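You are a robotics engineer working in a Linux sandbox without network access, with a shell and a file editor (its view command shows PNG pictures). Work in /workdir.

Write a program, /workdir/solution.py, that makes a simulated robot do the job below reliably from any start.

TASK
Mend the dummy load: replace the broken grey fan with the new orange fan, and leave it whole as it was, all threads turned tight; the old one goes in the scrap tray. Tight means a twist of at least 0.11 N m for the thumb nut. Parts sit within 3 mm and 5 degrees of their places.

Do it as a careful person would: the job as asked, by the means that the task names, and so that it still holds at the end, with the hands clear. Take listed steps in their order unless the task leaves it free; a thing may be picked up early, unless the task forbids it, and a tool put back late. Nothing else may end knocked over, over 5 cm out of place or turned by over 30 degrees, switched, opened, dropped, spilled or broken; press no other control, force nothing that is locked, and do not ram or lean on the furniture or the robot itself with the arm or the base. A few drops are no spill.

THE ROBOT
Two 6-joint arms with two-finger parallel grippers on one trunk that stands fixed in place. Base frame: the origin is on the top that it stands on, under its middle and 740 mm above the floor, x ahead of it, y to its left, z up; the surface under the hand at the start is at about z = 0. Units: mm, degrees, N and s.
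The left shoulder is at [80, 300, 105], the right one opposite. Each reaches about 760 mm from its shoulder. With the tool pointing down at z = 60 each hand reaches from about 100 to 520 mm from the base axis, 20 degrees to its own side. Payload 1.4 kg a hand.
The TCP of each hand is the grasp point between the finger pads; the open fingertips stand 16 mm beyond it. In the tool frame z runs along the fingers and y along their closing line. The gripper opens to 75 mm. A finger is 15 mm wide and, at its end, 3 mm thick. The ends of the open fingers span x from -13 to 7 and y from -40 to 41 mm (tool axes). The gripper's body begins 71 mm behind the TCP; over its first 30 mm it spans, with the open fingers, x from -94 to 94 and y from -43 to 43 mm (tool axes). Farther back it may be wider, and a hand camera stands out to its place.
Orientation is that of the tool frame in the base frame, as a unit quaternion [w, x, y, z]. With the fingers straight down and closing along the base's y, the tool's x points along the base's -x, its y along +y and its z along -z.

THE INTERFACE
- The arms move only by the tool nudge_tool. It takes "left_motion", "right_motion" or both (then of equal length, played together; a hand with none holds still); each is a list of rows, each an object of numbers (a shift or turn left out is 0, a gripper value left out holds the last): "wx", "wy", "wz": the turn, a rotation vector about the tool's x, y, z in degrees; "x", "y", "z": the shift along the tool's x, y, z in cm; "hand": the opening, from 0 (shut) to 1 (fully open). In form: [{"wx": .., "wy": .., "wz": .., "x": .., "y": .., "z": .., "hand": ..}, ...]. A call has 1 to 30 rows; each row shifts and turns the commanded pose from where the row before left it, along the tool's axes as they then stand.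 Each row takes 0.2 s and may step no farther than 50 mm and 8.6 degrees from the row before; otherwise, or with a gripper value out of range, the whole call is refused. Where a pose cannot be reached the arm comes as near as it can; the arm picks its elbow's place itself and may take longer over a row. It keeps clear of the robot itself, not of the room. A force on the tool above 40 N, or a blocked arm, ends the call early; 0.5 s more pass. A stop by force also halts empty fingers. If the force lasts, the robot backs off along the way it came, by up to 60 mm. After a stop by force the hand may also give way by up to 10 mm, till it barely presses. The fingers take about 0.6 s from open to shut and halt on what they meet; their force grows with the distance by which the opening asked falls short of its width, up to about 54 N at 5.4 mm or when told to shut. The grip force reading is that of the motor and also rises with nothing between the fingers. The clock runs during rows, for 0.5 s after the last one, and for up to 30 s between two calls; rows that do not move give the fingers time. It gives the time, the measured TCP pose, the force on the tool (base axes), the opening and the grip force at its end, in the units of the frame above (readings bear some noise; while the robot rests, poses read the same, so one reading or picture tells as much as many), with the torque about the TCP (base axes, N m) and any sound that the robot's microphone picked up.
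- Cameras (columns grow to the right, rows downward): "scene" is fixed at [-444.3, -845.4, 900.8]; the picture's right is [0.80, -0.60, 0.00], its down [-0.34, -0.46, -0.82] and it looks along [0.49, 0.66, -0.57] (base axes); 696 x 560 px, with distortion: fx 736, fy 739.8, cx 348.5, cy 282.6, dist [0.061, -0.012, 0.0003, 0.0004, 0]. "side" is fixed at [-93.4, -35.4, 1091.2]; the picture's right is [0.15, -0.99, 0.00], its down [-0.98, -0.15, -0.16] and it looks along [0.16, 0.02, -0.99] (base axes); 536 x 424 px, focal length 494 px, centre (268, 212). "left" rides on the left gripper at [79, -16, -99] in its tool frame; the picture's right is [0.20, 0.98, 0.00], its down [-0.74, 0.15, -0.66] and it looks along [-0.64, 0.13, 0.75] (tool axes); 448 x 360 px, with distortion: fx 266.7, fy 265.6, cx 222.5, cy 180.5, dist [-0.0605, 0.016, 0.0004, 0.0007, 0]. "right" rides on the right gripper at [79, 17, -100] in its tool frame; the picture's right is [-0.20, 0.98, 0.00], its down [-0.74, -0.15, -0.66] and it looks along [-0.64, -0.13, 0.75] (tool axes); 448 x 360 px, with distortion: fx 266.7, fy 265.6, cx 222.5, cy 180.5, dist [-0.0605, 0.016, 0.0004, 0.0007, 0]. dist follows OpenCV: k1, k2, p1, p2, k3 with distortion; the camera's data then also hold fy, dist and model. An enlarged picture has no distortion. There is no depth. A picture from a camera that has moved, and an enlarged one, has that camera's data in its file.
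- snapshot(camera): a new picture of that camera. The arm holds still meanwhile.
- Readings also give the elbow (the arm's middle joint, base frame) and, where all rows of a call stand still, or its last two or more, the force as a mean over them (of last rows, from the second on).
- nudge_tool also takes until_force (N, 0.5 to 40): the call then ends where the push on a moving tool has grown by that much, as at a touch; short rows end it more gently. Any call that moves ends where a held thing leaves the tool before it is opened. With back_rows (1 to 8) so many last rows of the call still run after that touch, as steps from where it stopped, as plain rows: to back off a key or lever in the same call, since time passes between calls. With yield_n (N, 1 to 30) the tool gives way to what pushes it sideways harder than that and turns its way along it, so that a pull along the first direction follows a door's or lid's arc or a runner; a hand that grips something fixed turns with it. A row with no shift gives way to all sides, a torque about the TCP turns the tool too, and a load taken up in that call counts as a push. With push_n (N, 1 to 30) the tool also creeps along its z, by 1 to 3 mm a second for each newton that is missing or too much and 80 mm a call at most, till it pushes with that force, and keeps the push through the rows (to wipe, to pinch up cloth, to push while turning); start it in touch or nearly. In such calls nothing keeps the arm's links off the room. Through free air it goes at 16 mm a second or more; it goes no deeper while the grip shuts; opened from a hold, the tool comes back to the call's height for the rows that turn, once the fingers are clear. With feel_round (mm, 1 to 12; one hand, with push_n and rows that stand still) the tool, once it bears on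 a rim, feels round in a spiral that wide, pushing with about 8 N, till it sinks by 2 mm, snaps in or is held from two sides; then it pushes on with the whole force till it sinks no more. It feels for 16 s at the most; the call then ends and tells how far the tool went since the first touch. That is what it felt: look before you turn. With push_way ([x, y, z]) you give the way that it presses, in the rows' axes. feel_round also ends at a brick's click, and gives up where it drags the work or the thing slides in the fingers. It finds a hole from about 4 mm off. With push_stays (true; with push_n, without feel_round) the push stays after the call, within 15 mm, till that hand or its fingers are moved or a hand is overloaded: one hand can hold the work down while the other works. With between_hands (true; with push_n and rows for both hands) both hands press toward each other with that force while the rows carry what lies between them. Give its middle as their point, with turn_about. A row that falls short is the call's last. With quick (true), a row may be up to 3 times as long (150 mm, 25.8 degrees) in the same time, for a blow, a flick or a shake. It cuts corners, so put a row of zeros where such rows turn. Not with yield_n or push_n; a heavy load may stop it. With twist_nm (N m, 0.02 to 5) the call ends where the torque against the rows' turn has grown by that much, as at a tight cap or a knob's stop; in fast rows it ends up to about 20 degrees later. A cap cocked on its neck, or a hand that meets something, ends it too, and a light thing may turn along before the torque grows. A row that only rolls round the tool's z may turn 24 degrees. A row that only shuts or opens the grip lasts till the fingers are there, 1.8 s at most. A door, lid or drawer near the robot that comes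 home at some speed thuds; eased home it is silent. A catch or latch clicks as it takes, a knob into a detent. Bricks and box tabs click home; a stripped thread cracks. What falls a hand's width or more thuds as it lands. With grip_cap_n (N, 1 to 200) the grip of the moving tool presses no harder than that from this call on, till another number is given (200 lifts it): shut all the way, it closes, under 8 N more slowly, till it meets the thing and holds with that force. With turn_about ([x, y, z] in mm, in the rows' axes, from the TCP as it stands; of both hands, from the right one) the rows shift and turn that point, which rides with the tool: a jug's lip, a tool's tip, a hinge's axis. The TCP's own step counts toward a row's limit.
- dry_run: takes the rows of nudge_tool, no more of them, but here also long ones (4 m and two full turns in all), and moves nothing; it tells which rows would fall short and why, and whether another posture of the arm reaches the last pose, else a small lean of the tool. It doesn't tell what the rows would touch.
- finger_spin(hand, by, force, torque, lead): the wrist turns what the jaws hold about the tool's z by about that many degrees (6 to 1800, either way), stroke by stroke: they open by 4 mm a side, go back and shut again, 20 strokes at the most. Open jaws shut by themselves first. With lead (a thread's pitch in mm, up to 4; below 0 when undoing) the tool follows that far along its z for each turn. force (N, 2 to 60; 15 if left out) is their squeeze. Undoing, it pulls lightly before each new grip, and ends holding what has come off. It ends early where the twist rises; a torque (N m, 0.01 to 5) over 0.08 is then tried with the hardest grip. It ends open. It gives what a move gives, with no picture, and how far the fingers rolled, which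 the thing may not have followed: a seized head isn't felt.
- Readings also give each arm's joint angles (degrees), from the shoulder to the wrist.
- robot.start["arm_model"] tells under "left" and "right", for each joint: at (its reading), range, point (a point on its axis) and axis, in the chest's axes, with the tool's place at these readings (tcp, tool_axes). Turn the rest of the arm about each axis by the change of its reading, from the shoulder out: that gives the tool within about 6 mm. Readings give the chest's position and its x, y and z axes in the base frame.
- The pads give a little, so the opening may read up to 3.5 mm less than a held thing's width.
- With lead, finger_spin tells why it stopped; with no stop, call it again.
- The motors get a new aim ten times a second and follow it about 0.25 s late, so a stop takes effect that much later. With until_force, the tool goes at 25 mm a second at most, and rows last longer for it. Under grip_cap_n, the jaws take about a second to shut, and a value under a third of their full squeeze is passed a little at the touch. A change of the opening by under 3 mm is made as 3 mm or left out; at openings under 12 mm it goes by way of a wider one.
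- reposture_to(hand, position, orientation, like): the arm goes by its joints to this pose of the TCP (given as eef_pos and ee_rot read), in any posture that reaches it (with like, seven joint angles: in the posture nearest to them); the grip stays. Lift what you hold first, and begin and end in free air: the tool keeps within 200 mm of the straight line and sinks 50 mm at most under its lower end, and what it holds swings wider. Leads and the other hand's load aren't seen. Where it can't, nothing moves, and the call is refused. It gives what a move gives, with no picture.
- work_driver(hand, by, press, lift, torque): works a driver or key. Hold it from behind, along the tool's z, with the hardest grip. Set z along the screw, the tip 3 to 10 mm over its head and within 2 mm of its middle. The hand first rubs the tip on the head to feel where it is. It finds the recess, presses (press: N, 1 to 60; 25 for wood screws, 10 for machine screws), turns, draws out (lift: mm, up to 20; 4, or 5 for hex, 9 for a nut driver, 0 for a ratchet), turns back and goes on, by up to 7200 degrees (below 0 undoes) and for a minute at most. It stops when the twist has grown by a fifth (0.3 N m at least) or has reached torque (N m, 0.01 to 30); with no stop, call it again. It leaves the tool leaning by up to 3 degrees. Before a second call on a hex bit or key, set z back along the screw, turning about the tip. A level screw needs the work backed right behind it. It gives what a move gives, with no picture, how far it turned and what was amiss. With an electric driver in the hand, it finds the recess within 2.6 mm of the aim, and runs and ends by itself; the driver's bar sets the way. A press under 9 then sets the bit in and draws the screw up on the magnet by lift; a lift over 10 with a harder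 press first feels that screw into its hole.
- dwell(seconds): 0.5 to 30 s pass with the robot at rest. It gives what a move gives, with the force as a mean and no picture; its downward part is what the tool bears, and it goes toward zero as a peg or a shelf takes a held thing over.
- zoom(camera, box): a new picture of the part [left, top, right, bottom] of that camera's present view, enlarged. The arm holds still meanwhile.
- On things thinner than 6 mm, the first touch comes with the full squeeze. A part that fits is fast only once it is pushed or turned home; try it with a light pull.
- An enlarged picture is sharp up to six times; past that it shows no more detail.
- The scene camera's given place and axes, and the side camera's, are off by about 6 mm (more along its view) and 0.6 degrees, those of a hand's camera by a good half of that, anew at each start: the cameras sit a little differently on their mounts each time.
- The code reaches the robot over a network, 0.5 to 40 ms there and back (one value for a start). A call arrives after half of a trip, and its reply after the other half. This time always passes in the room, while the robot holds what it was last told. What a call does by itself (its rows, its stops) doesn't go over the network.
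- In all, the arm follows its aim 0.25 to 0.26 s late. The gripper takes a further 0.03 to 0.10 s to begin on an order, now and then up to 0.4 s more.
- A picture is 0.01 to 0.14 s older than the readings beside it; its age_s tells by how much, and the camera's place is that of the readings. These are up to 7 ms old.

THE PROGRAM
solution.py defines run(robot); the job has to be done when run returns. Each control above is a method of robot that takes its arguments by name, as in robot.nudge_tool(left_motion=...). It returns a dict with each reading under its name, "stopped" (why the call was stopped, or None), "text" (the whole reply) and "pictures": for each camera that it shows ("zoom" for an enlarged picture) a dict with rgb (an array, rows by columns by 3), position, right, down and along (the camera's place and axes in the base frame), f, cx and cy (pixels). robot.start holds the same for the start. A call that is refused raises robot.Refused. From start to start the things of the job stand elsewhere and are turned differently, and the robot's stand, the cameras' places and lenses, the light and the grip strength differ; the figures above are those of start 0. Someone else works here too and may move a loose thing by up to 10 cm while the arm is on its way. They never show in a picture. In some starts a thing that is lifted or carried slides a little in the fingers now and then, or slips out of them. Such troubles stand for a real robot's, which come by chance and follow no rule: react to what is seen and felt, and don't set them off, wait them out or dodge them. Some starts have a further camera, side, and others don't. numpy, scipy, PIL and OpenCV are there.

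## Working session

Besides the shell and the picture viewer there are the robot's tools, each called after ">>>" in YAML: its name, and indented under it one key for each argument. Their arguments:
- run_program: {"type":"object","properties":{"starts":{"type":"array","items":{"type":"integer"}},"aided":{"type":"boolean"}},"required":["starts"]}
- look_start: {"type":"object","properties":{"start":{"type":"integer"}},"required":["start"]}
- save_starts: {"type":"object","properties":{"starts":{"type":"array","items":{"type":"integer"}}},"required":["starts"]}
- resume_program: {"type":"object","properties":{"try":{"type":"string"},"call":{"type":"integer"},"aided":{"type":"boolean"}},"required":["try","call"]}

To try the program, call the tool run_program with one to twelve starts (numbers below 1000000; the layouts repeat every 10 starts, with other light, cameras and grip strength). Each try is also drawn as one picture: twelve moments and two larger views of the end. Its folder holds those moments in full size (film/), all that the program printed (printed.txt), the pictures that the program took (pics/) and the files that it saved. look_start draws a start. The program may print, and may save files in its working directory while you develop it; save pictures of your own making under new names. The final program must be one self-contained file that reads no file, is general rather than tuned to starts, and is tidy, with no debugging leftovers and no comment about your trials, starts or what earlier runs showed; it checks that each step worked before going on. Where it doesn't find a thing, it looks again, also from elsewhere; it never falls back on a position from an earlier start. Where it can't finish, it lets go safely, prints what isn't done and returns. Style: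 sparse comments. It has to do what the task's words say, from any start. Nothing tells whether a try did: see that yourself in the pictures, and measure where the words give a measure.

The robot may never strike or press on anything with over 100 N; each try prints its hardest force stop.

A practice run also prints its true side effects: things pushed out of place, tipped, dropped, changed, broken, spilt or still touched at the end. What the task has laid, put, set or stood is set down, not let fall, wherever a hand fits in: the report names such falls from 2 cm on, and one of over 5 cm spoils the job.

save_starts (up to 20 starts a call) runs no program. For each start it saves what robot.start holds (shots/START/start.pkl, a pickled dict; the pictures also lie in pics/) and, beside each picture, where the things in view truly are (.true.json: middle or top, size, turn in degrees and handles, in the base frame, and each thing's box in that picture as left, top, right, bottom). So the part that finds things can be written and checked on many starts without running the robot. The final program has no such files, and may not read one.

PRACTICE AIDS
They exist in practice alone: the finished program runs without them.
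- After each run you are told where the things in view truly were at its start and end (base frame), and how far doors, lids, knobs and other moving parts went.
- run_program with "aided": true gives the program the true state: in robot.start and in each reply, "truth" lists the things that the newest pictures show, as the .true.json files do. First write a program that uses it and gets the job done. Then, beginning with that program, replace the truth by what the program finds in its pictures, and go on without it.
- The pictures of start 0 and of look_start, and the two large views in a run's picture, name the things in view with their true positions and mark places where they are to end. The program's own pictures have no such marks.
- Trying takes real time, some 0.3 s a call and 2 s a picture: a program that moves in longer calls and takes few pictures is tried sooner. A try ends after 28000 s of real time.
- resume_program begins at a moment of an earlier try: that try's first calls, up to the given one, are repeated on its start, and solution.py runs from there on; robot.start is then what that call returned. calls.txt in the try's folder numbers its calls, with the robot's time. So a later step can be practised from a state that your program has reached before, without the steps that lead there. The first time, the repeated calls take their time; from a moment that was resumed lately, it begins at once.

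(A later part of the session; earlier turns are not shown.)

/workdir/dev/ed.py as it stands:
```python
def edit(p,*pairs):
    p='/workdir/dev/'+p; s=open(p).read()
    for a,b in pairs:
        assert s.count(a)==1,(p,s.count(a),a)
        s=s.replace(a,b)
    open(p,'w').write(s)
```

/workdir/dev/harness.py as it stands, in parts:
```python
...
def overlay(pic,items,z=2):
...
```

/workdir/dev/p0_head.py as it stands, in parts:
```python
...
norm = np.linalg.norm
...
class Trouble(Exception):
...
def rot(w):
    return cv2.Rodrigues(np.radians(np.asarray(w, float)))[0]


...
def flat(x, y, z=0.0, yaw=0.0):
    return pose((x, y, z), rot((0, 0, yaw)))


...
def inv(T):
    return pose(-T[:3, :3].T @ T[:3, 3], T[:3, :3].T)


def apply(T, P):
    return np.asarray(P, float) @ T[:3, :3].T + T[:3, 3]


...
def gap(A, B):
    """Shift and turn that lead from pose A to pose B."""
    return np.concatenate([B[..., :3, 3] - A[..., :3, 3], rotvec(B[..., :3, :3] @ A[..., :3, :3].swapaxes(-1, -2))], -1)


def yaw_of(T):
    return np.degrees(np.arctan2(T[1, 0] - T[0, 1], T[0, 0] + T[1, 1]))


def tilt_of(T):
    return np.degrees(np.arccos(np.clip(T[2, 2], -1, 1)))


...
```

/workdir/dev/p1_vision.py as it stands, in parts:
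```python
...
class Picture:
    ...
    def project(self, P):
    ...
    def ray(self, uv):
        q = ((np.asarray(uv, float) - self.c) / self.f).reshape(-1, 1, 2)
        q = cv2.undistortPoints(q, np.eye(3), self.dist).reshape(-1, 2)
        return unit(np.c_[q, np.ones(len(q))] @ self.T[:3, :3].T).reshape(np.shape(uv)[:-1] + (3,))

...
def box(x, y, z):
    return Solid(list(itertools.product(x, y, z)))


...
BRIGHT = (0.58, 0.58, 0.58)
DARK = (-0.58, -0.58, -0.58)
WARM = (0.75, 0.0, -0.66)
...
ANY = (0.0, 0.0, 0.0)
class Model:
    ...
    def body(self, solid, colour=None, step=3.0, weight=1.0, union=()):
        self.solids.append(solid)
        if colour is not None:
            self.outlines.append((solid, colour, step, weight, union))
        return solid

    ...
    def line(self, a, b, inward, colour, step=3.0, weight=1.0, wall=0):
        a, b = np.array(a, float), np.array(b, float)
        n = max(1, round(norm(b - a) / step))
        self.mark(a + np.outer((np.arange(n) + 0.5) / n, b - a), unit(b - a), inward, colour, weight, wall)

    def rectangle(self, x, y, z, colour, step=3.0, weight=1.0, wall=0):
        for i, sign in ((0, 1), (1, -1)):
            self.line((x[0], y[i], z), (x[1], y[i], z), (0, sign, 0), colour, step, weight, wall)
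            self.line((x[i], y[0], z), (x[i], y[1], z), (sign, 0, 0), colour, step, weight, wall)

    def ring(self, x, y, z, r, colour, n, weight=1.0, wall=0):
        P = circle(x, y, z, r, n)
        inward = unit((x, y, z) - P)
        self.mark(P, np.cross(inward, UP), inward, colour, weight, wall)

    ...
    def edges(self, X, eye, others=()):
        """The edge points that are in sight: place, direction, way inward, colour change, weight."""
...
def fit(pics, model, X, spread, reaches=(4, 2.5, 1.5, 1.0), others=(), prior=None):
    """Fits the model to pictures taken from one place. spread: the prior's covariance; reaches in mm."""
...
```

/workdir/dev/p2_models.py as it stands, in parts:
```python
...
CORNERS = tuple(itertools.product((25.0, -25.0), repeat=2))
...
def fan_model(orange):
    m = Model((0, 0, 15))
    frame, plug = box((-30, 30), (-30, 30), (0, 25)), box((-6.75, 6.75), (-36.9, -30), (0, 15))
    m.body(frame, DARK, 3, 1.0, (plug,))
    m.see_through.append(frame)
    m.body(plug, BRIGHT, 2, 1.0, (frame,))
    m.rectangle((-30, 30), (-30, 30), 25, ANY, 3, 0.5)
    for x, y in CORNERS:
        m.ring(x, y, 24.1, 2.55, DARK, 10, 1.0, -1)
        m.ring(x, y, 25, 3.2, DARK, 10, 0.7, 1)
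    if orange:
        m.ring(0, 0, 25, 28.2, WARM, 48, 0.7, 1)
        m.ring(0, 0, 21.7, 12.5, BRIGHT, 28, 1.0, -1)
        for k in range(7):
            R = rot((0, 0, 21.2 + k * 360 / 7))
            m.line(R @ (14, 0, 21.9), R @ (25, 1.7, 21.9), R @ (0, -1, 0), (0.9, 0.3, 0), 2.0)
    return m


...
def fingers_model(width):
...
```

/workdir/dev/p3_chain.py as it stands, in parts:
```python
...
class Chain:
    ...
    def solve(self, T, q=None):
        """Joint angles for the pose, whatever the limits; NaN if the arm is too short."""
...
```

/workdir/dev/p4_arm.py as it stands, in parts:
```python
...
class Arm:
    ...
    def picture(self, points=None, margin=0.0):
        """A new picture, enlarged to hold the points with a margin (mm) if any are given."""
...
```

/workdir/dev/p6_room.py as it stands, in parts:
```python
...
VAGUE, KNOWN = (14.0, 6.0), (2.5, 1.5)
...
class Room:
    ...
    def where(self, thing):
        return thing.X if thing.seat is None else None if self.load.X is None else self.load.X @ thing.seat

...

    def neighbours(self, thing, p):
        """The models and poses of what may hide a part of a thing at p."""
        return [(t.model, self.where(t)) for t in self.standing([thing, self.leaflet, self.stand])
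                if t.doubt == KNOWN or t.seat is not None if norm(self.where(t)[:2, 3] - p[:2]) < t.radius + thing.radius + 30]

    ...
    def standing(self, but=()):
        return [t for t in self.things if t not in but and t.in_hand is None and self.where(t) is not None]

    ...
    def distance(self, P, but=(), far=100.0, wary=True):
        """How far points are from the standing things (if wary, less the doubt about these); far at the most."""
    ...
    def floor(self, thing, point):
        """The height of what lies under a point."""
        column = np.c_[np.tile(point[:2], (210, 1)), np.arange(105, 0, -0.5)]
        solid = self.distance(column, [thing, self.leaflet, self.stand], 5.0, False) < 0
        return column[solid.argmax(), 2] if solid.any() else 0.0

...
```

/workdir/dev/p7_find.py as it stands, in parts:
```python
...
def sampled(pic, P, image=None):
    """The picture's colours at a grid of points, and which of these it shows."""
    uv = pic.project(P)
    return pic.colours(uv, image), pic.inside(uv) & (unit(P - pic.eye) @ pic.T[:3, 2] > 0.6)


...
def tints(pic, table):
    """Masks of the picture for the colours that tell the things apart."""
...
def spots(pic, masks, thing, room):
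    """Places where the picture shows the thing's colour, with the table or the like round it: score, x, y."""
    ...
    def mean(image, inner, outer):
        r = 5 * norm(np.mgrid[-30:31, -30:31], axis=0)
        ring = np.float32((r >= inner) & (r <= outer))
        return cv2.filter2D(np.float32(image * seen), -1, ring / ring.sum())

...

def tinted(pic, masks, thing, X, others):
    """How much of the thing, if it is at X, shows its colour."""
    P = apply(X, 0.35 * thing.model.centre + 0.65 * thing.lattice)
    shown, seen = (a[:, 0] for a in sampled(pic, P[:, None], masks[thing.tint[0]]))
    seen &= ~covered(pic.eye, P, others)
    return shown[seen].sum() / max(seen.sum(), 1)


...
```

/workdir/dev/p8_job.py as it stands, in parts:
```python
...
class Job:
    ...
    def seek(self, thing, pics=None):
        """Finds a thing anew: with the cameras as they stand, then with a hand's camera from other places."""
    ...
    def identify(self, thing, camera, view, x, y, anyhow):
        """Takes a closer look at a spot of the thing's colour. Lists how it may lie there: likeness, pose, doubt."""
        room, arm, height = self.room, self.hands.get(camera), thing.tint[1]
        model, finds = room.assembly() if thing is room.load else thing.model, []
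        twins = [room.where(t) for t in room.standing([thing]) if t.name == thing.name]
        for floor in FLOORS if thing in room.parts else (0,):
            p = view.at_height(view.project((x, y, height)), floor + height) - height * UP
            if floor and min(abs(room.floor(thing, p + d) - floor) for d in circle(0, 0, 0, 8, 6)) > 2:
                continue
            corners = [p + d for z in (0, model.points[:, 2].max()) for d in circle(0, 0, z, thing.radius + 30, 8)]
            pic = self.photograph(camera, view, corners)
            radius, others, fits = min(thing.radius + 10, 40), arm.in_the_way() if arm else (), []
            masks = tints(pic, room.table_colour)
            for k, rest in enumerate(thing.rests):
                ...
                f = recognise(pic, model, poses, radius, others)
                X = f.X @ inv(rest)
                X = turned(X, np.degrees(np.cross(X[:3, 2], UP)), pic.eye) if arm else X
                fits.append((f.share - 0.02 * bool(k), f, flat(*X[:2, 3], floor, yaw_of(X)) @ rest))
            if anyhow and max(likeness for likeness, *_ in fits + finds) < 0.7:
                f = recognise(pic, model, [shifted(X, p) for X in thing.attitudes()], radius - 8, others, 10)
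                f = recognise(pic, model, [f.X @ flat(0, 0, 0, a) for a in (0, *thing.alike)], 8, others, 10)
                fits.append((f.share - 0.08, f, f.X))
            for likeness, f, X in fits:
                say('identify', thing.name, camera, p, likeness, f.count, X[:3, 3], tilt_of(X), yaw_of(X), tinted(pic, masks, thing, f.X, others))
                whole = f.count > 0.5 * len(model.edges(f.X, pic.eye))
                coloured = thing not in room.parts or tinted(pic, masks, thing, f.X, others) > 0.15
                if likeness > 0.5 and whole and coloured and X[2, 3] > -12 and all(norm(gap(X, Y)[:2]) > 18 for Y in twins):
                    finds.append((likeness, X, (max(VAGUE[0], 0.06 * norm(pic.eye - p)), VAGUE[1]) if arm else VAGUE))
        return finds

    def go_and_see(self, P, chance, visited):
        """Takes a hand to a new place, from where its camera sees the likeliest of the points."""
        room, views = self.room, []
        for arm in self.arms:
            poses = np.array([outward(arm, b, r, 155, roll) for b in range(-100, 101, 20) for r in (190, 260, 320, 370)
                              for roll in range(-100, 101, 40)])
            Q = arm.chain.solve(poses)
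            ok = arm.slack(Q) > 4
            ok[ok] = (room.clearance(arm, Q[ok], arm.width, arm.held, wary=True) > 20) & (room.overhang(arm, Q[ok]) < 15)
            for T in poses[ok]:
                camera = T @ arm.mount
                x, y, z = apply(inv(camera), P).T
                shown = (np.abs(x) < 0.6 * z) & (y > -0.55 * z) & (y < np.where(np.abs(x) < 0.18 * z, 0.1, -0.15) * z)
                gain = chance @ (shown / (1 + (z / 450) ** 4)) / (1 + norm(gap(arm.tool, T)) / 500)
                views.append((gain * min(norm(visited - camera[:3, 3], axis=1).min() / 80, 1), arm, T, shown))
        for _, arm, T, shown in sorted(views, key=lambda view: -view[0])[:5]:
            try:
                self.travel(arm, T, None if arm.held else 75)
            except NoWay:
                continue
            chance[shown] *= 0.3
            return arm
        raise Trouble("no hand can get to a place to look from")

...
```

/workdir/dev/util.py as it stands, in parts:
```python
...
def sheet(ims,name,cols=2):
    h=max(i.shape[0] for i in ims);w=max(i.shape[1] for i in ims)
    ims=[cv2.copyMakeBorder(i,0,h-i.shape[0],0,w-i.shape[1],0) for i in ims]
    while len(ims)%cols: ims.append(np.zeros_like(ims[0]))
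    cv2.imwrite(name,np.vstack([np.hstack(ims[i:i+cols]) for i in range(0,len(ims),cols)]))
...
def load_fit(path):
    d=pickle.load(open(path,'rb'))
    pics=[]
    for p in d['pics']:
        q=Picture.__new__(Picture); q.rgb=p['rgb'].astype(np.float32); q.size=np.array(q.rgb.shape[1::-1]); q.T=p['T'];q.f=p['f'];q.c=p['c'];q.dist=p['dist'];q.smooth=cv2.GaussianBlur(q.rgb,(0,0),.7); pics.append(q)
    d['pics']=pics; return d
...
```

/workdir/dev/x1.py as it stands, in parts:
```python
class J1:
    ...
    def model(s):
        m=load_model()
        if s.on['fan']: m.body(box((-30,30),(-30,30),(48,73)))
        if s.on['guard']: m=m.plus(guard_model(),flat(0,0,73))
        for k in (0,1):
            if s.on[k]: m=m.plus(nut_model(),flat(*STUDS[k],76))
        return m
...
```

View /workdir/v/a.png

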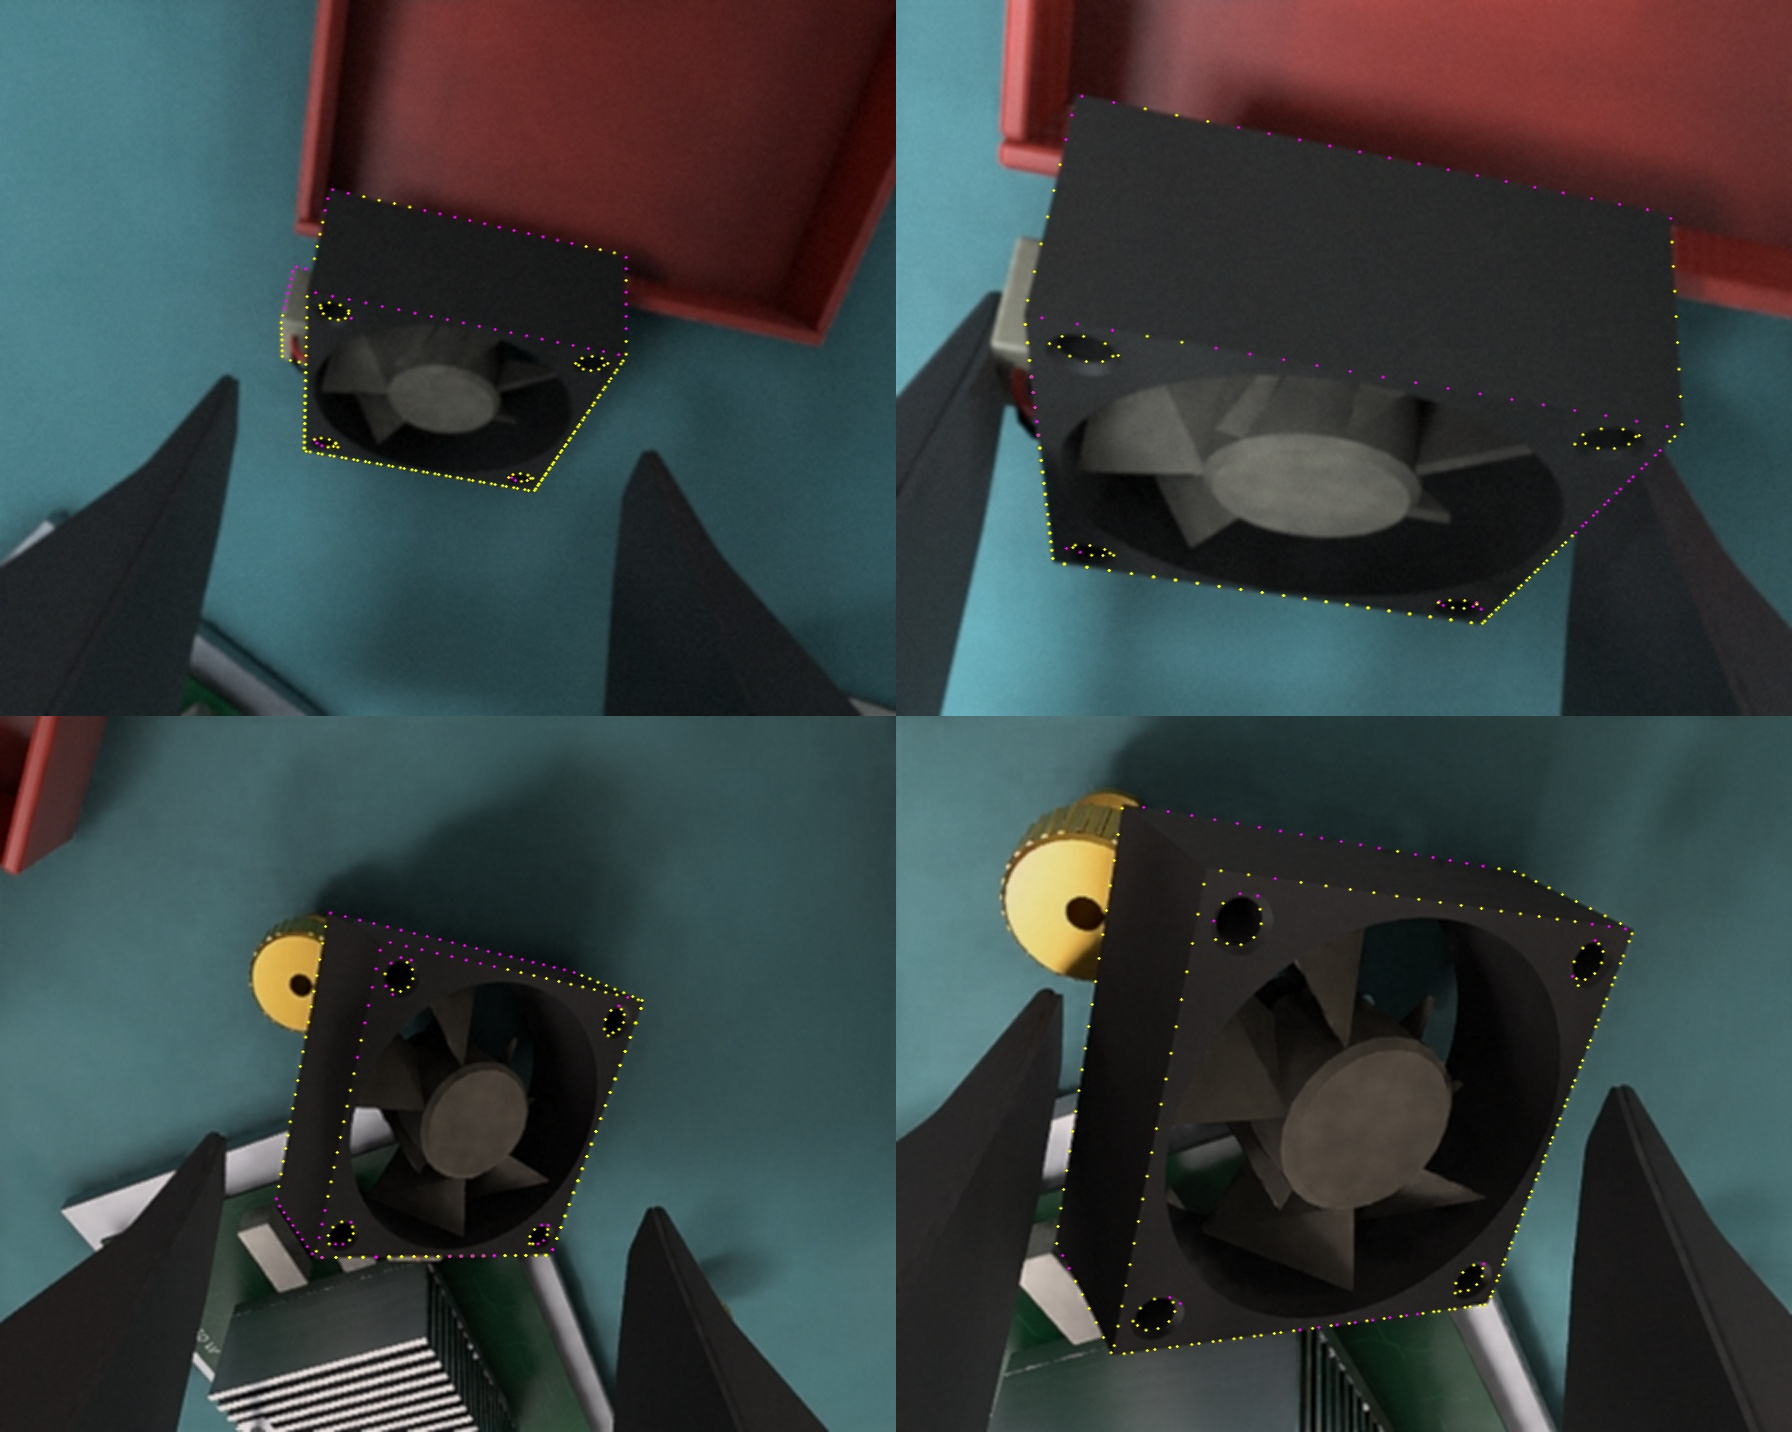

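```bash
cd /workdir; cat > dev/idlog <<'EOF'
#!/bin/bash
awk -v a=$2 -v b=$3 '/^#[0-9]/{n=substr($1,2)+0} n>=a && n<=b && /identify/ {print n, $0}' /workdir/runs/$1/moves.txt | python3 -c "
import sys,re
for l in sys.stdin:
    v=[float(x) for x in re.findall(r'-?\d+\.?\d*(?:e-?\d+)?',l)]
    cam=re.search('left|right|side|scene',l)[0]
    if v[4]>${4:-0}: print(int(v[0]),cam,[round(x) for x in v[1:4]],round(v[4],2),int(v[5]),[round(x) for x in v[6:11]],[round(x,2) for x in v[11:]])
"
EOF
chmod +x dev/idlog; dev/idlog 027_start18 175 190 -1; echo; dev/idlog 029_start10 240 280 0.3; echo; dev/idlog 030_start3 293 330 0.3; echo;  dev/idlog 028_start6 229 255 0.3; ls runs/027_start18/pics | grep png | head -12 | tr '\n' ' '
```

```text
177 right [185, 150, 0] 0.47 232 [177, 157, 0, 0, 176] [0.4]
177 right [185, 150, 0] 0.38 196 [183, 167, 31, 44, 161] [0.51]
184 right [255, 75, 0] 0.81 175 [249, 58, 0, 0, -24] [0.3]
184 right [185, 150, 0] 0.48 232 [177, 156, 0, 0, 176] [0.4]
184 right [185, 150, 0] 0.38 198 [182, 166, 32, 44, 161] [0.52]
184 right [255, 75, 0] 0.8 170 [249, 56, 0, 0, -24] [0.3]

242 left [260, 185, 0] 0.31 221 [263, 183, 0, 0, -37] [0.6]
242 left [260, 185, 0] 0.62 219 [258, 177, 10, 20, -37] [0.57]
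242 scene [250, 195, 0] 0.36 217 [250, 188, 0, 0, 143] [0.78]
242 scene [175, 130, 0] 0.42 228 [197, 128, 0, 0, -97] [0.6]
242 scene [160, 100, 48] 0.46 219 [179, 101, 48, 0, 173] [0.63]
259 right [260, 190, 0] 0.36 217 [256, 178, 0, 0, 139] [0.72]
259 right [260, 190, 0] 0.45 155 [245, 182, 18, 31, 66] [0.86]
259 right [248, 173, 14] 0.39 217 [241, 159, 14, 0, 139] [0.72]
259 right [248, 173, 14] 0.37 215 [240, 176, 19, 31, 174] [0.79]
266 right [217, 130, 48] 0.38 176 [190, 117, 69, 31, -23] [0.64]
266 right [185, 125, 0] 0.51 218 [196, 134, 0, 0, 79] [0.42]
266 right [185, 125, 0] 0.44 162 [174, 116, 30, 60, 162] [0.55]
266 right [157, 78, 48] 0.43 185 [154, 28, 48, 0, 169] [0.17]
266 right [157, 78, 48] 0.37 203 [158, 74, 72, 32, -36] [0.4]
266 side [160, 95, 0] 0.4 239 [157, 141, 0, 0, -7] [0.06]
266 side [157, 96, 14] 0.49 239 [152, 141, 14, 0, -7] [0.18]
266 side [148, 99, 48] 0.44 232 [146, 142, 48, 0, 83] [0.25]
274 right [160, 145, 0] 0.5 172 [160, 155, 0, 0, 171] [0.62]
274 right [160, 145, 0] 0.52 139 [164, 141, -3, 17, 171] [0.72]
274 right [157, 129, 14] 0.56 147 [163, 141, 14, 0, 170] [0.64]
274 right [157, 129, 14] 0.58 111 [154, 101, 38, 58, 84] [0.8]
274 right [148, 90, 48] 0.53 129 [153, 74, 48, 0, 170] [0.69]
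274 right [148, 90, 48] 0.66 98 [149, 49, 78, 55, 83] [0.83]
274 right [180, 295, 0] 0.42 46 [175, 324, 32, 62, -42] [0.34]
274 right [350, 135, 0] 0.49 92 [413, 179, 0, 0, 72] [0.0]

296 left [280, 355, 0] 0.35 207 [284, 358, 0, 0, 11] [0.49]
296 left [280, 355, 0] 0.65 87 [300, 358, 45, 61, 20] [0.25]
296 left [284, 349, 14] 0.33 208 [291, 348, 14, 0, 11] [0.48]
296 left [284, 349, 14] 0.69 115 [323, 344, 75, 59, 9] [0.25]
303 left [293, 334, 48] 0.32 207 [305, 328, 48, 0, 11] [0.38]
303 left [293, 334, 48] 0.68 97 [318, 336, 87, 59, 32] [0.25]
303 left [299, 323, 73] 0.32 162 [321, 303, 110, 57, 44] [0.41]
303 scene [370, 395, 0] 0.31 188 [322, 376, 0, 0, 12] [0.08]
303 scene [333, 353, 48] 0.31 189 [291, 334, 48, 0, 12] [0.08]
303 scene [314, 331, 73] 0.31 188 [275, 313, 73, 0, 12] [0.13]
313 left [410, 335, 0] 0.38 89 [373, 336, 43, 57, 34] [0.45]
313 left [362, 313, 73] 0.54 39 [410, 301, 105, 49, 15] [0.18]
320 left [285, 355, 0] 0.33 208 [291, 350, 0, 0, 11] [0.06]
320 left [285, 355, 0] 0.49 147 [278, 348, 38, 66, -4] [0.49]
320 left [283, 350, 14] 0.35 208 [291, 344, 14, 0, 11] [0.22]
320 left [283, 350, 14] 0.58 143 [293, 339, 65, 66, 78] [0.58]
320 side [405, 325, 0] 0.32 186 [401, 303, 0, 0, 82] [0.78]
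325 left [405, 330, 0] 0.34 210 [399, 331, 0, 0, 61] [0.37]
325 left [405, 330, 0] 0.81 205 [395, 330, 6, 13, 59] [0.49]

232 left [260, 175, 0] 0.42 157 [249, 170, 0, 0, -82] [0.73]
232 scene [175, -5, 0] 0.46 222 [176, -6, 0, 0, 61] [0.59]
244 left [255, 175, 0] 0.62 219 [244, 181, 16, 39, -82] [0.87]
244 left [190, 40, 0] 0.42 168 [196, 16, 0, 0, -118] [0.36]
244 left [189, 54, 14] 0.53 173 [198, 45, 14, 0, -28] [0.36]
253 left [260, 175, 0] 0.44 214 [249, 176, 0, 0, 98] [0.77]
253 left [260, 175, 0] 0.85 226 [246, 181, 17, 39, -82] [0.71]
214_left.png 215_right.png 216_scene.png 217_side.png 218_zoom.png 219_zoom.png 222_zoom.png 223_right.png 224_scene.png 225_side.png 226_zoom.png 227_zoom.png 
```

```bash
cd /workdir; cat > /tmp/e.py <<'EOF'
import sys; sys.path.insert(0,'/workdir/dev')
from ed import edit
edit('p2_models.py',("""    if orange:
        m.ring(0, 0, 25, 28.2, WARM, 48, 0.7, 1)
        m.ring(0, 0, 21.7, 12.5, BRIGHT, 28, 1.0, -1)
        for k in range(7):
            R = rot((0, 0, 21.2 + k * 360 / 7))
            m.line(R @ (14, 0, 21.9), R @ (25, 1.7, 21.9), R @ (0, -1, 0), (0.9, 0.3, 0), 2.0)
""","""    m.ring(0, 0, 25, 28.2, WARM if orange else ANY, 48, 0.7, 1)
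    m.ring(0, 0, 21.7, 12.5, BRIGHT, 28, 1.0 if orange else 2.0, -1)
    for k in range(7 * orange):
        R = rot((0, 0, 21.2 + k * 360 / 7))
        m.line(R @ (14, 0, 21.9), R @ (25, 1.7, 21.9), R @ (0, -1, 0), (0.9, 0.3, 0), 2.0)
"""))
EOF
python3 /tmp/e.py; cat > dev/t.py <<'EOF'
M=fan_model(False); ims=[]
for f in ['028_start6/fits/0257_001','028_start6/fits/0270_006','029_start10/fits/0231_001','029_start10/fits/0238_004']:
    d=load_fit(glob.glob(f'runs/{f}*.pkl')[0]); r=fit(d['pics'],M,d['X'],d['spread'],(2,1.5,1)); print(d['share'],r.share,gap(d['X'],r.X))
    ims.append(overlay(d['pics'][0],[(M,r.X)]))
sheet(ims,'v/a.png')
EOF
dev/mk dev/t.py
```

```text
0.7111920032883017 0.6602963637712175 [ 0.01 -0.03 -0.04  0.   -0.02 -0.01]
0.6906984848252069 0.6138678953060567 [-0.   -0.    0.   -0.01 -0.    0.  ]
0.6530170683247957 0.6667208069225775 [ 0.    0.01  0.06  0.04 -0.01  0.01]
0.7870336878908343 0.7350940325212753 [ 0.01  0.01  0.02  0.    0.01 -0.  ]
```

View /workdir/v/a.png

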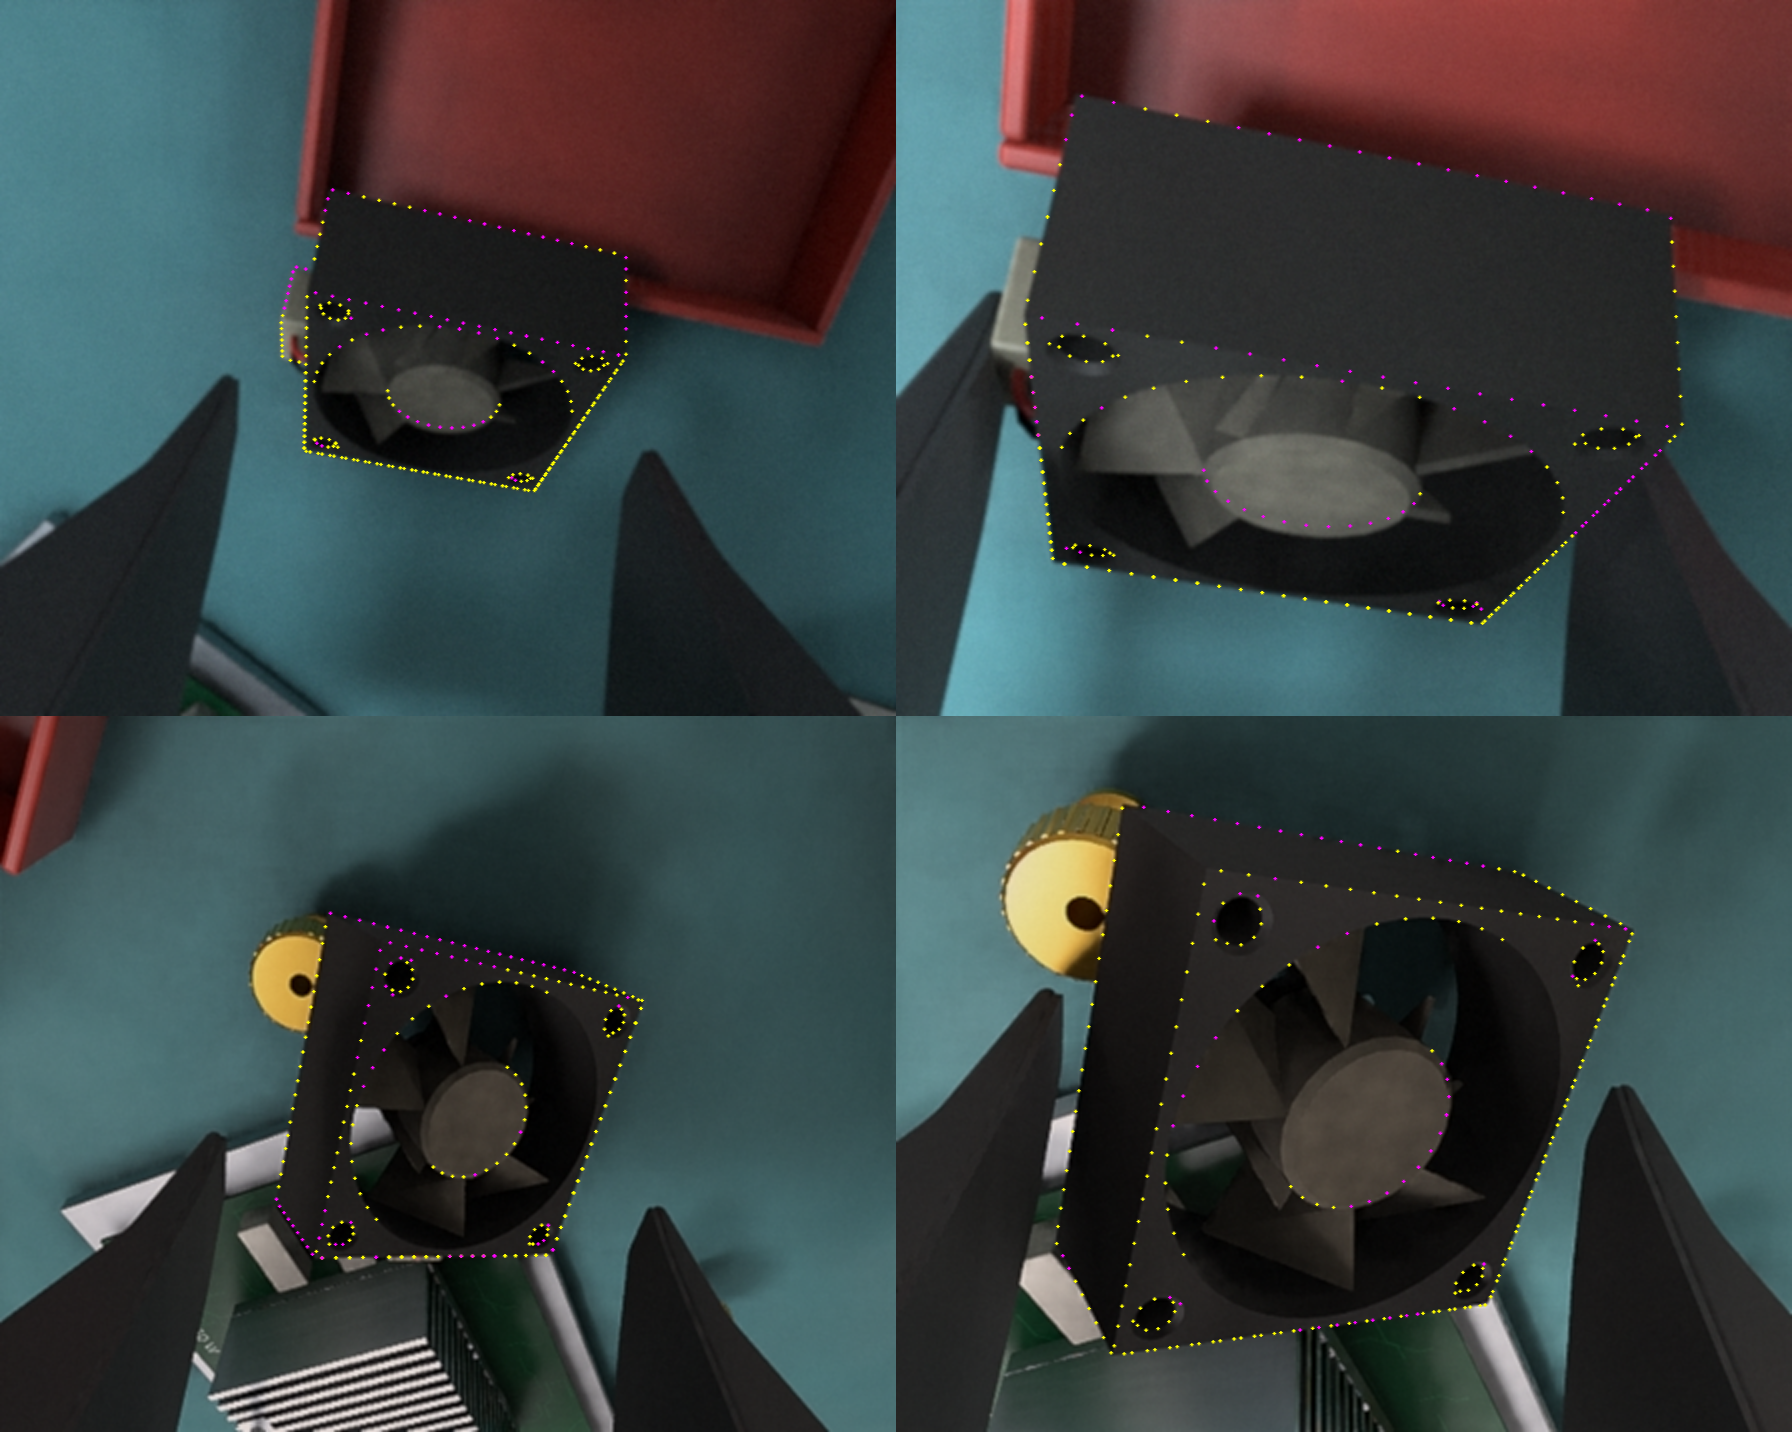

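```bash
cd /workdir; cat > dev/t.py <<'EOF'
import re
old={}; exec(open('/workdir/dev/bak26/p0_head.py').read()+open('/workdir/dev/bak26/p1_vision.py').read()+open('/workdir/dev/bak26/p2_models.py').read(),old)
M0=old['fan_model'](False); keep=[]
for r in sorted(glob.glob('runs/025_start*'))+['runs/028_start6','runs/029_start10']:
    if '025' in r:
        m=re.findall(r'\[(\d) #(\d+)',open(r+'/printed.txt').read()); m={int(a):int(b) for a,b in m}
        if 4 not in m: continue
        lo,hi=m[3],m[4]
    else: lo,hi=0,272 if '028' in r else 240
    for f in sorted(glob.glob(r+'/fits/*.pkl')):
        if lo<int(f.split('/')[-1][:4])<=hi:
            d=load_fit(f)
            oth=[(fingers_model(60 if 'in_hand' in f else 75),d['tool'])] if d['tool'] is not None else []
            s=fit(d['pics'],M0,d['X'],[.05]*6,(1,),oth)
            if s.share>0.55 and abs(s.share-d['share'])<.12: keep.append((f,d,oth,s.share))
print(len(keep)); pickle.dump([k[0] for k in keep],open('/tmp/grey.pkl','wb'))
for z in (21.7,22.3,22.7,23.1,23.5):
    row=[]
    for rad in (12.0,12.2,12.4,12.6):
        m=Model(); m.ring(0,0,z,rad,BRIGHT,28,1,-1)
        row.append(np.mean([fit(d['pics'],m,d['X'],[.002]*6,(1,),oth).share for f,d,oth,s in keep]))
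    print(z,np.array(row))
EOF
dev/mk dev/t.py
```

```text
40
21.7 [0.19 0.26 0.41 0.58]
22.3 [0.36 0.54 0.71 0.64]
22.7 [0.57 0.66 0.6  0.4 ]
23.1 [0.56 0.5  0.39 0.25]
23.5 [0.36 0.31 0.24 0.16]
```

```bash
cd /workdir; cat > /tmp/e.py <<'EOF'
import sys; sys.path.insert(0,'/workdir/dev')
from ed import edit
edit('p2_models.py',("""    m.ring(0, 0, 21.7, 12.5, BRIGHT, 28, 1.0 if orange else 2.0, -1)
    for k in range(7 * orange):
        R = rot((0, 0, 21.2 + k * 360 / 7))
        m.line(R @ (14, 0, 21.9), R @ (25, 1.7, 21.9), R @ (0, -1, 0), (0.9, 0.3, 0), 2.0)
""","""    if orange:
        m.ring(0, 0, 21.7, 12.5, BRIGHT, 28, 1.0, -1)
        for k in range(7):
            R = rot((0, 0, 21.2 + k * 360 / 7))
            m.line(R @ (14, 0, 21.9), R @ (25, 1.7, 21.9), R @ (0, -1, 0), (0.9, 0.3, 0), 2.0)
    else:
        m.ring(0, 0, 22.35, 12.4, BRIGHT, 48, 1.5, -1)
"""))
edit('p7_find.py',('''def tinted(pic, masks, thing, X, others):
    """How much of the thing, if it is at X, shows its colour."""
    P = apply(X, 0.35 * thing.model.centre + 0.65 * thing.lattice)
    shown, seen = (a[:, 0] for a in sampled(pic, P[:, None], masks[thing.tint[0]]))
''','''def tinted(pic, mask, thing, X, others):
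    """How much of the thing, if it is at X, is seen within the mask."""
    P = apply(X, 0.35 * thing.model.centre + 0.65 * thing.lattice)
    shown, seen = (a[:, 0] for a in sampled(pic, P[:, None], mask))
'''))
edit('p6_room.py',('''    def neighbours(self, thing, p):''','''    def could_lie(self, thing, X):
        """Whether a part at X would rest on something, and neither sink into that nor be taken for its twin."""
        P = apply(X, np.vstack([thing.model.points, thing.model.centre]))
        room = np.minimum(self.distance(P, [thing, self.leaflet, self.stand], wary=False), P[:, 2])
        twins = [self.where(t) for t in self.standing([thing]) if t.width == thing.width]
        borne = room[P[:, 2] < P[:, 2].min() + 3].min() < 12 or self.floor(thing, P[-1]) > P[:, 2].min() - 6
        return borne and room.min() > -11 and room[-1] > 0 and all(norm(gap(X, Y)[:3]) > 18 for Y in twins)

    def neighbours(self, thing, p):'''))
s=open('/workdir/dev/p8_job.py').read()
a=s.index('            for likeness, f, X in fits:'); b=s.index('    def go_and_see')
s=s[:a]+'''            for likeness, f, X in fits:
                likeness *= np.sqrt(min(f.count / len(model.edges(f.X, pic.eye)) / 0.7, 1))
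                own, orange = (tinted(pic, masks[tint], thing, f.X, others) for tint in (thing.tint[0], "orange"))
                coloured = own > 0.15 and (thing is not room.old or orange < 0.1)
                say('identify', thing.name, camera, p, likeness, f.count, X[:3, 3], tilt_of(X), yaw_of(X), own, orange, 1 * room.could_lie(thing, X))
                if likeness > 0.5 and (thing not in room.parts or coloured and room.could_lie(thing, X)):
                    finds.append((likeness, X, (max(VAGUE[0], 0.06 * norm(pic.eye - p)), VAGUE[1]) if arm else VAGUE))
        return finds

'''+s[b:]
open('/workdir/dev/p8_job.py','w').write(s)
edit('p8_job.py',("""        twins = [room.where(t) for t in room.standing([thing]) if t.name == thing.name]
        for floor""","""        for floor"""))
EOF
python3 /tmp/e.py; cat > dev/bench.py <<'EOF'
# offline: first round of seek on saved hand pictures
import types,os,re
_m=types.ModuleType('<run_path>'); _m.__dict__.update(globals()); _m._proxy=lambda:None; sys.modules['<run_path>']=_m
OUT=[]
def say(*a):
    if a[0]=='identify': OUT.append(a)
def emulate(d,box):
    p=Picture(d); l,t,r,b=box; k=p.size[0]/(r-l)
    c=(p.ray(np.array([(l+r)/2,(t+b)/2]))@p.T[:3,:3]); c=c[:2]/c[2]
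    o=dict(d); o.pop('dist',0); o['f']=o['fy']=d['f']*k; o['cx']=p.size[0]/2-c[0]*o['f']; o['cy']=p.size[1]/2-c[1]*o['f']
    q=Picture(o); uv=np.stack(np.meshgrid(np.arange(p.size[0]),np.arange(p.size[1])),-1).astype(float)
    o['rgb']=cv2.remap(p.rgb,np.float32(p.project(q.eye+100*q.ray(uv))),None,cv2.INTER_CUBIC); return o
class R:
    def zoom(s,camera,box): return dict(pictures=dict(zoom=emulate(s.d,box)))
    def snapshot(s,camera): return dict(pictures={camera:s.d})
def gas(s,*a): raise Trouble('go and see')
Job.go_and_see=gas
CASES=[('026_start18','026_start18',3,'old',213,(184,157,17),(166,164,49)),('026_start6','026_start6',3,'old',274,(243,166,28),(249,237,73)),
 ('026_start1','026_start1',3,'old',253,(221,336,26),(218,345,44)),('029_start10','026_start10',3,'old',280,(244,178,23),(242,196,60)),('030_start3','026_start3',5,'guard',330,(413,328,16),(343,325,101))]
for i in map(int,sys.argv[1:]):
    run_,src,cp,attr,first,truth,last=CASES[i]
    files=[f for f in sorted(glob.glob(f'runs/{run_}/pics/*.png')) if int(f.split('/')[-1][:3])>=first and re.search('left|right',f)][:7]
    for f in files:
        j,_=pickle.load(open(f'runs/{src}/cp_{cp}.pkl','rb')); rb=j.robot=R(); side='left' if 'left' in f else 'right'; arm=j.hands[side]; arm.robot=rb
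        d=json.load(open(f[:-3]+'json')); d['rgb']=cv2.imread(f)[:,:,::-1]; rb.d=d
        arm.read=Picture(d).T@inv(arm.given); arm.q=arm.chain.solve(arm.read); arm.width=74; arm.calibrated=True
        j.room.old.model=fan_model(False)
        th=getattr(j.room,attr); th.seat=None; th.X=flat(*last); j.fixed=[]; OUT.clear(); t=time.time()
        try: j.seek(th,{side:arm.picture()}); res='FOUND %.0f'%norm(apply(th.X,th.model.centre)-truth)
        except Trouble as e: res='-'
        print(i,f.split('/')[-1],res,f'{time.time()-t:.0f}s',' | '.join(f"{'T' if norm(a[6][:2]-truth[:2])<28 else 'f'} {a[4]:.2f} n{a[5]} t{a[7]:.0f} c{a[9]:.1f},{a[10]:.1f} {a[11]}" for a in OUT if a[4]>.45),flush=True)
EOF
(dev/mk dev/bench.py 0 1 4 > /tmp/b1.txt 2>&1 &  dev/mk dev/bench.py 2 3 > /tmp/b2.txt 2>&1; wait); cat /tmp/b1.txt /tmp/b2.txt
```

```text
Still running in the background as job /tmp/bash_jobs.1000/3809994979be (pid 9449).
```

```bash
cat /tmp/b1.txt /tmp/b2.txt; top -bn1 | head -12
```

```text
0 213_left.png - 0s 
0 214_right.png - 68s T 0.58 n265 t0 c0.3,0.0 1 | T 0.51 n265 t1 c0.3,0.0 1 | f 0.55 n218 t0 c0.2,0.5 0 | f 0.47 n221 t1 c0.2,0.5 0
0 224_right.png - 35s f 0.75 n277 t0 c0.2,0.7 0
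0 234_right.png - 33s f 0.72 n277 t0 c0.2,0.7 0
0 242_right.png - 72s 
1 274_left.png - 57s T 0.54 n155 t39 c0.8,0.0 1
1 285_right.png - 76s f 0.60 n140 t61 c0.6,0.0 0 | f 0.47 n126 t61 c0.4,0.0 0
1 297_right.png - 81s f 0.61 n136 t60 c0.6,0.0 0 | f 0.45 n257 t0 c0.5,0.0 1
1 303_right.png - 76s f 0.59 n142 t61 c0.6,0.0 0 | f 0.46 n254 t0 c0.6,0.0 1
1 311_right.png - 50s 
2 253_left.png - 91s 
2 263_left.png - 96s f 0.54 n141 t61 c0.3,0.0 0
2 274_right.png - 0s 
2 278_right.png - 40s 
2 284_left.png - 66s 
2 289_right.png - 81s 
2 302_left.png - 63s 
3 284_left.png - 87s T 0.50 n277 t20 c0.5,0.0 1
3 298_right.png - 11s 
top - 18:40:14 up 11:25,  0 users,  load average: 2.07, 1.89, 1.21
Tasks: 86 total, 3 running, 83 sleep, 0 d-sleep, 0 stopped, 0 zombie
%Cpu(s):100.0 us,  0.0 sy,  0.0 ni,  0.0 id,  0.0 wa,  0.0 hi,  0.0 si,  0.0 st 
MiB Mem :   3984.7 total,   3081.0 free,    673.7 used,    482.5 buff/cache     
MiB Swap:      0.0 total,      0.0 free,      0.0 used.   3311.0 avail Mem 

  PID USER      PR  NI    VIRT    RES    SHR S  %CPU  %MEM     TIME+ COMMAND
 9459 agent     20   0  652508 199436  52460 R  99.0   4.9   9:55.49 python3.13
 9460 agent     20   0  645576 193124  52268 R  99.0   4.7   9:55.73 python3.13
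    1 root      10 -10   65964  14064   9888 S   0.0   0.3   2:51.04 process_a+
    2 root      20   0       0      0      0 S   0.0   0.0   0:00.01 kthreadd
    3 root      20   0       0      0      0 S   0.0   0.0   0:00.00 pool_work+
```

```bash
cd /workdir; pkill -f /tmp/run_ ; cat /tmp/b1.txt /tmp/b2.txt | tail -12; cat > dev/t.py <<'EOF'
old={}; exec(open('/workdir/dev/bak26/p0_head.py').read()+open('/workdir/dev/bak26/p1_vision.py').read()+open('/workdir/dev/bak26/p2_models.py').read(),old)
def variant(g,wh,wr):
    m=Model((0,0,15)); D=tuple(g*np.array(DARK))
    frame, plug = box((-30, 30), (-30, 30), (0, 25)), box((-6.75, 6.75), (-36.9, -30), (0, 15))
    m.body(frame, D, 3, 1.0, (plug,)); m.see_through.append(frame); m.body(plug, BRIGHT, 2, 1.0, (frame,))
    m.rectangle((-30, 30), (-30, 30), 25, ANY, 3, wr)
    for x, y in CORNERS:
        m.ring(x, y, 24.1, 2.55, D, 10, wh, -1); m.ring(x, y, 25, 3.2, D, 10, 0.7*wh, 1)
    m.ring(0, 0, 25, 28.2, ANY, 48, 0.7, 1); m.ring(0, 0, 22.35, 12.4, tuple(g*np.array(BRIGHT)), 48, 1.5, -1)
    return m
Ms={'old':old['fan_model'](False),'new':fan_model(False),'g2':variant(2,1,.5),'g2w':variant(2,.5,.25),'g1w':variant(1,.5,.25),'g3w':variant(3,.5,.25)}
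true=pickle.load(open('/tmp/grey.pkl','rb'))
false=[f for f in sorted(glob.glob('runs/027_start18/fits/*.pkl')) if int(f.split('/')[-1][:4])>262]+[f for f in sorted(glob.glob('runs/029_start10/fits/*.pkl')) if int(f.split('/')[-1][:4])>280]
for name,files in(('true',true),('false',false)):
    rows=[]
    for f in files:
        d=load_fit(f); oth=[(fingers_model(60 if 'in_hand' in f else 75),d['tool'])] if d['tool'] is not None else []
        if name=='false' and abs(fit(d['pics'],Ms['old'],d['X'],[.05]*6,(1,),oth).share-d['share'])>.12: continue
        rows.append([fit(d['pics'],M,d['X'],d['spread'],(1.5,1),oth).share for M in Ms.values()])
    rows=np.array(rows); print(name,len(rows),list(Ms)); print(np.percentile(rows,[0,10,50,90,100],axis=0))
EOF
dev/mk dev/t.py
```

```text
1 297_right.png - 81s f 0.61 n136 t60 c0.6,0.0 0 | f 0.45 n257 t0 c0.5,0.0 1
1 303_right.png - 76s f 0.59 n142 t61 c0.6,0.0 0 | f 0.46 n254 t0 c0.6,0.0 1
1 311_right.png - 50s 
2 253_left.png - 91s 
2 263_left.png - 96s f 0.54 n141 t61 c0.3,0.0 0
2 274_right.png - 0s 
2 278_right.png - 40s 
2 284_left.png - 66s 
2 289_right.png - 81s 
2 302_left.png - 63s 
3 284_left.png - 87s T 0.50 n277 t20 c0.5,0.0 1
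3 298_right.png - 11s 
true 40 ['old', 'new', 'g2', 'g2w', 'g1w', 'g3w']
[[0.56 0.6  0.61 0.57 0.57 0.57]
 [0.69 0.67 0.69 0.66 0.64 0.66]
 [0.78 0.78 0.79 0.77 0.77 0.78]
 [0.85 0.84 0.85 0.84 0.83 0.84]
 [0.89 0.88 0.88 0.88 0.88 0.88]]
false 6 ['old', 'new', 'g2', 'g2w', 'g1w', 'g3w']
[[0.11 0.1  0.13 0.13 0.09 0.15]
 [0.17 0.15 0.19 0.18 0.14 0.21]
 [0.38 0.31 0.34 0.35 0.29 0.34]
 [0.47 0.4  0.42 0.43 0.41 0.44]
 [0.49 0.4  0.43 0.43 0.42 0.45]]
```

```bash
cd /workdir; cat > dev/t.py <<'EOF'
sys.argv=sys.argv[:1]
exec(open('dev/bench.py').read())
ims=[]
REC=[]
_rec=recognise
def recognise(pic,model,poses,radius,others=(),lean=.7):
    t=time.time(); f=_rec(pic,model,poses,radius,others,lean); print(len(poses),radius,f'{time.time()-t:.1f}s',round(f.share,2),apply(f.X,model.centre),tilt_of(f.X)); ims.append(overlay(pic,[(model,f.X,others)],1)); return f
for i,f in((2,'runs/026_start1/pics/253_left.png'),(0,'runs/026_start18/pics/214_right.png')):
    run_,src,cp,attr,first,truth,last=CASES[i]
    j,_=pickle.load(open(f'runs/{src}/cp_{cp}.pkl','rb')); rb=j.robot=R(); side='left' if 'left' in f else 'right'; arm=j.hands[side]; arm.robot=rb
    d=json.load(open(f[:-3]+'json')); d['rgb']=cv2.imread(f)[:,:,::-1]; rb.d=d
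    arm.read=Picture(d).T@inv(arm.given); arm.q=arm.chain.solve(arm.read); arm.width=74; arm.calibrated=True
    j.room.old.model=fan_model(False); th=j.room.old; th.seat=th.X=None
    pic=arm.picture(); sp=spots(pic,tints(pic,j.room.table_colour),th,j.room); print(sp)
    s,x,y=max(sp.tolist()); j.identify(th,side,pic,x,y,True)
sheet(ims,'v/a.png',3)
EOF
dev/mk dev/t.py
```

```text
[[  0.12 195.    90.  ]
 [  0.47 245.   325.  ]]
60 40 4.4s 0.2 [223.69 338.72  16.53] 0.17443919873271466
406 32 23.4s 0.33 [221.03 340.13  24.98] 28.350189607120278
4 8 0.3s 0.42 [219.49 341.87  26.49] 14.653048695996674
60 40 4.0s 0.26 [216.78 344.2   31.18] 0.16976700780460913
406 32 24.1s 0.45 [219.74 341.58  26.03] 16.428848256559622
4 8 0.3s 0.46 [219.73 341.56  26.01] 16.452850630830035
[[   0.14  180.   -200.  ]
 [   0.14  130.    -85.  ]
 [   0.36  255.     70.  ]
 [   0.53  185.    150.  ]]
60 40 3.7s 0.58 [174.53 160.32  22.29] 0.5425820069850648
406 32 24.5s 0.56 [174.52 160.33  22.37] 0.7092186169917662
4 8 0.3s 0.59 [174.5  160.33  22.38] 0.6567249574049772
```

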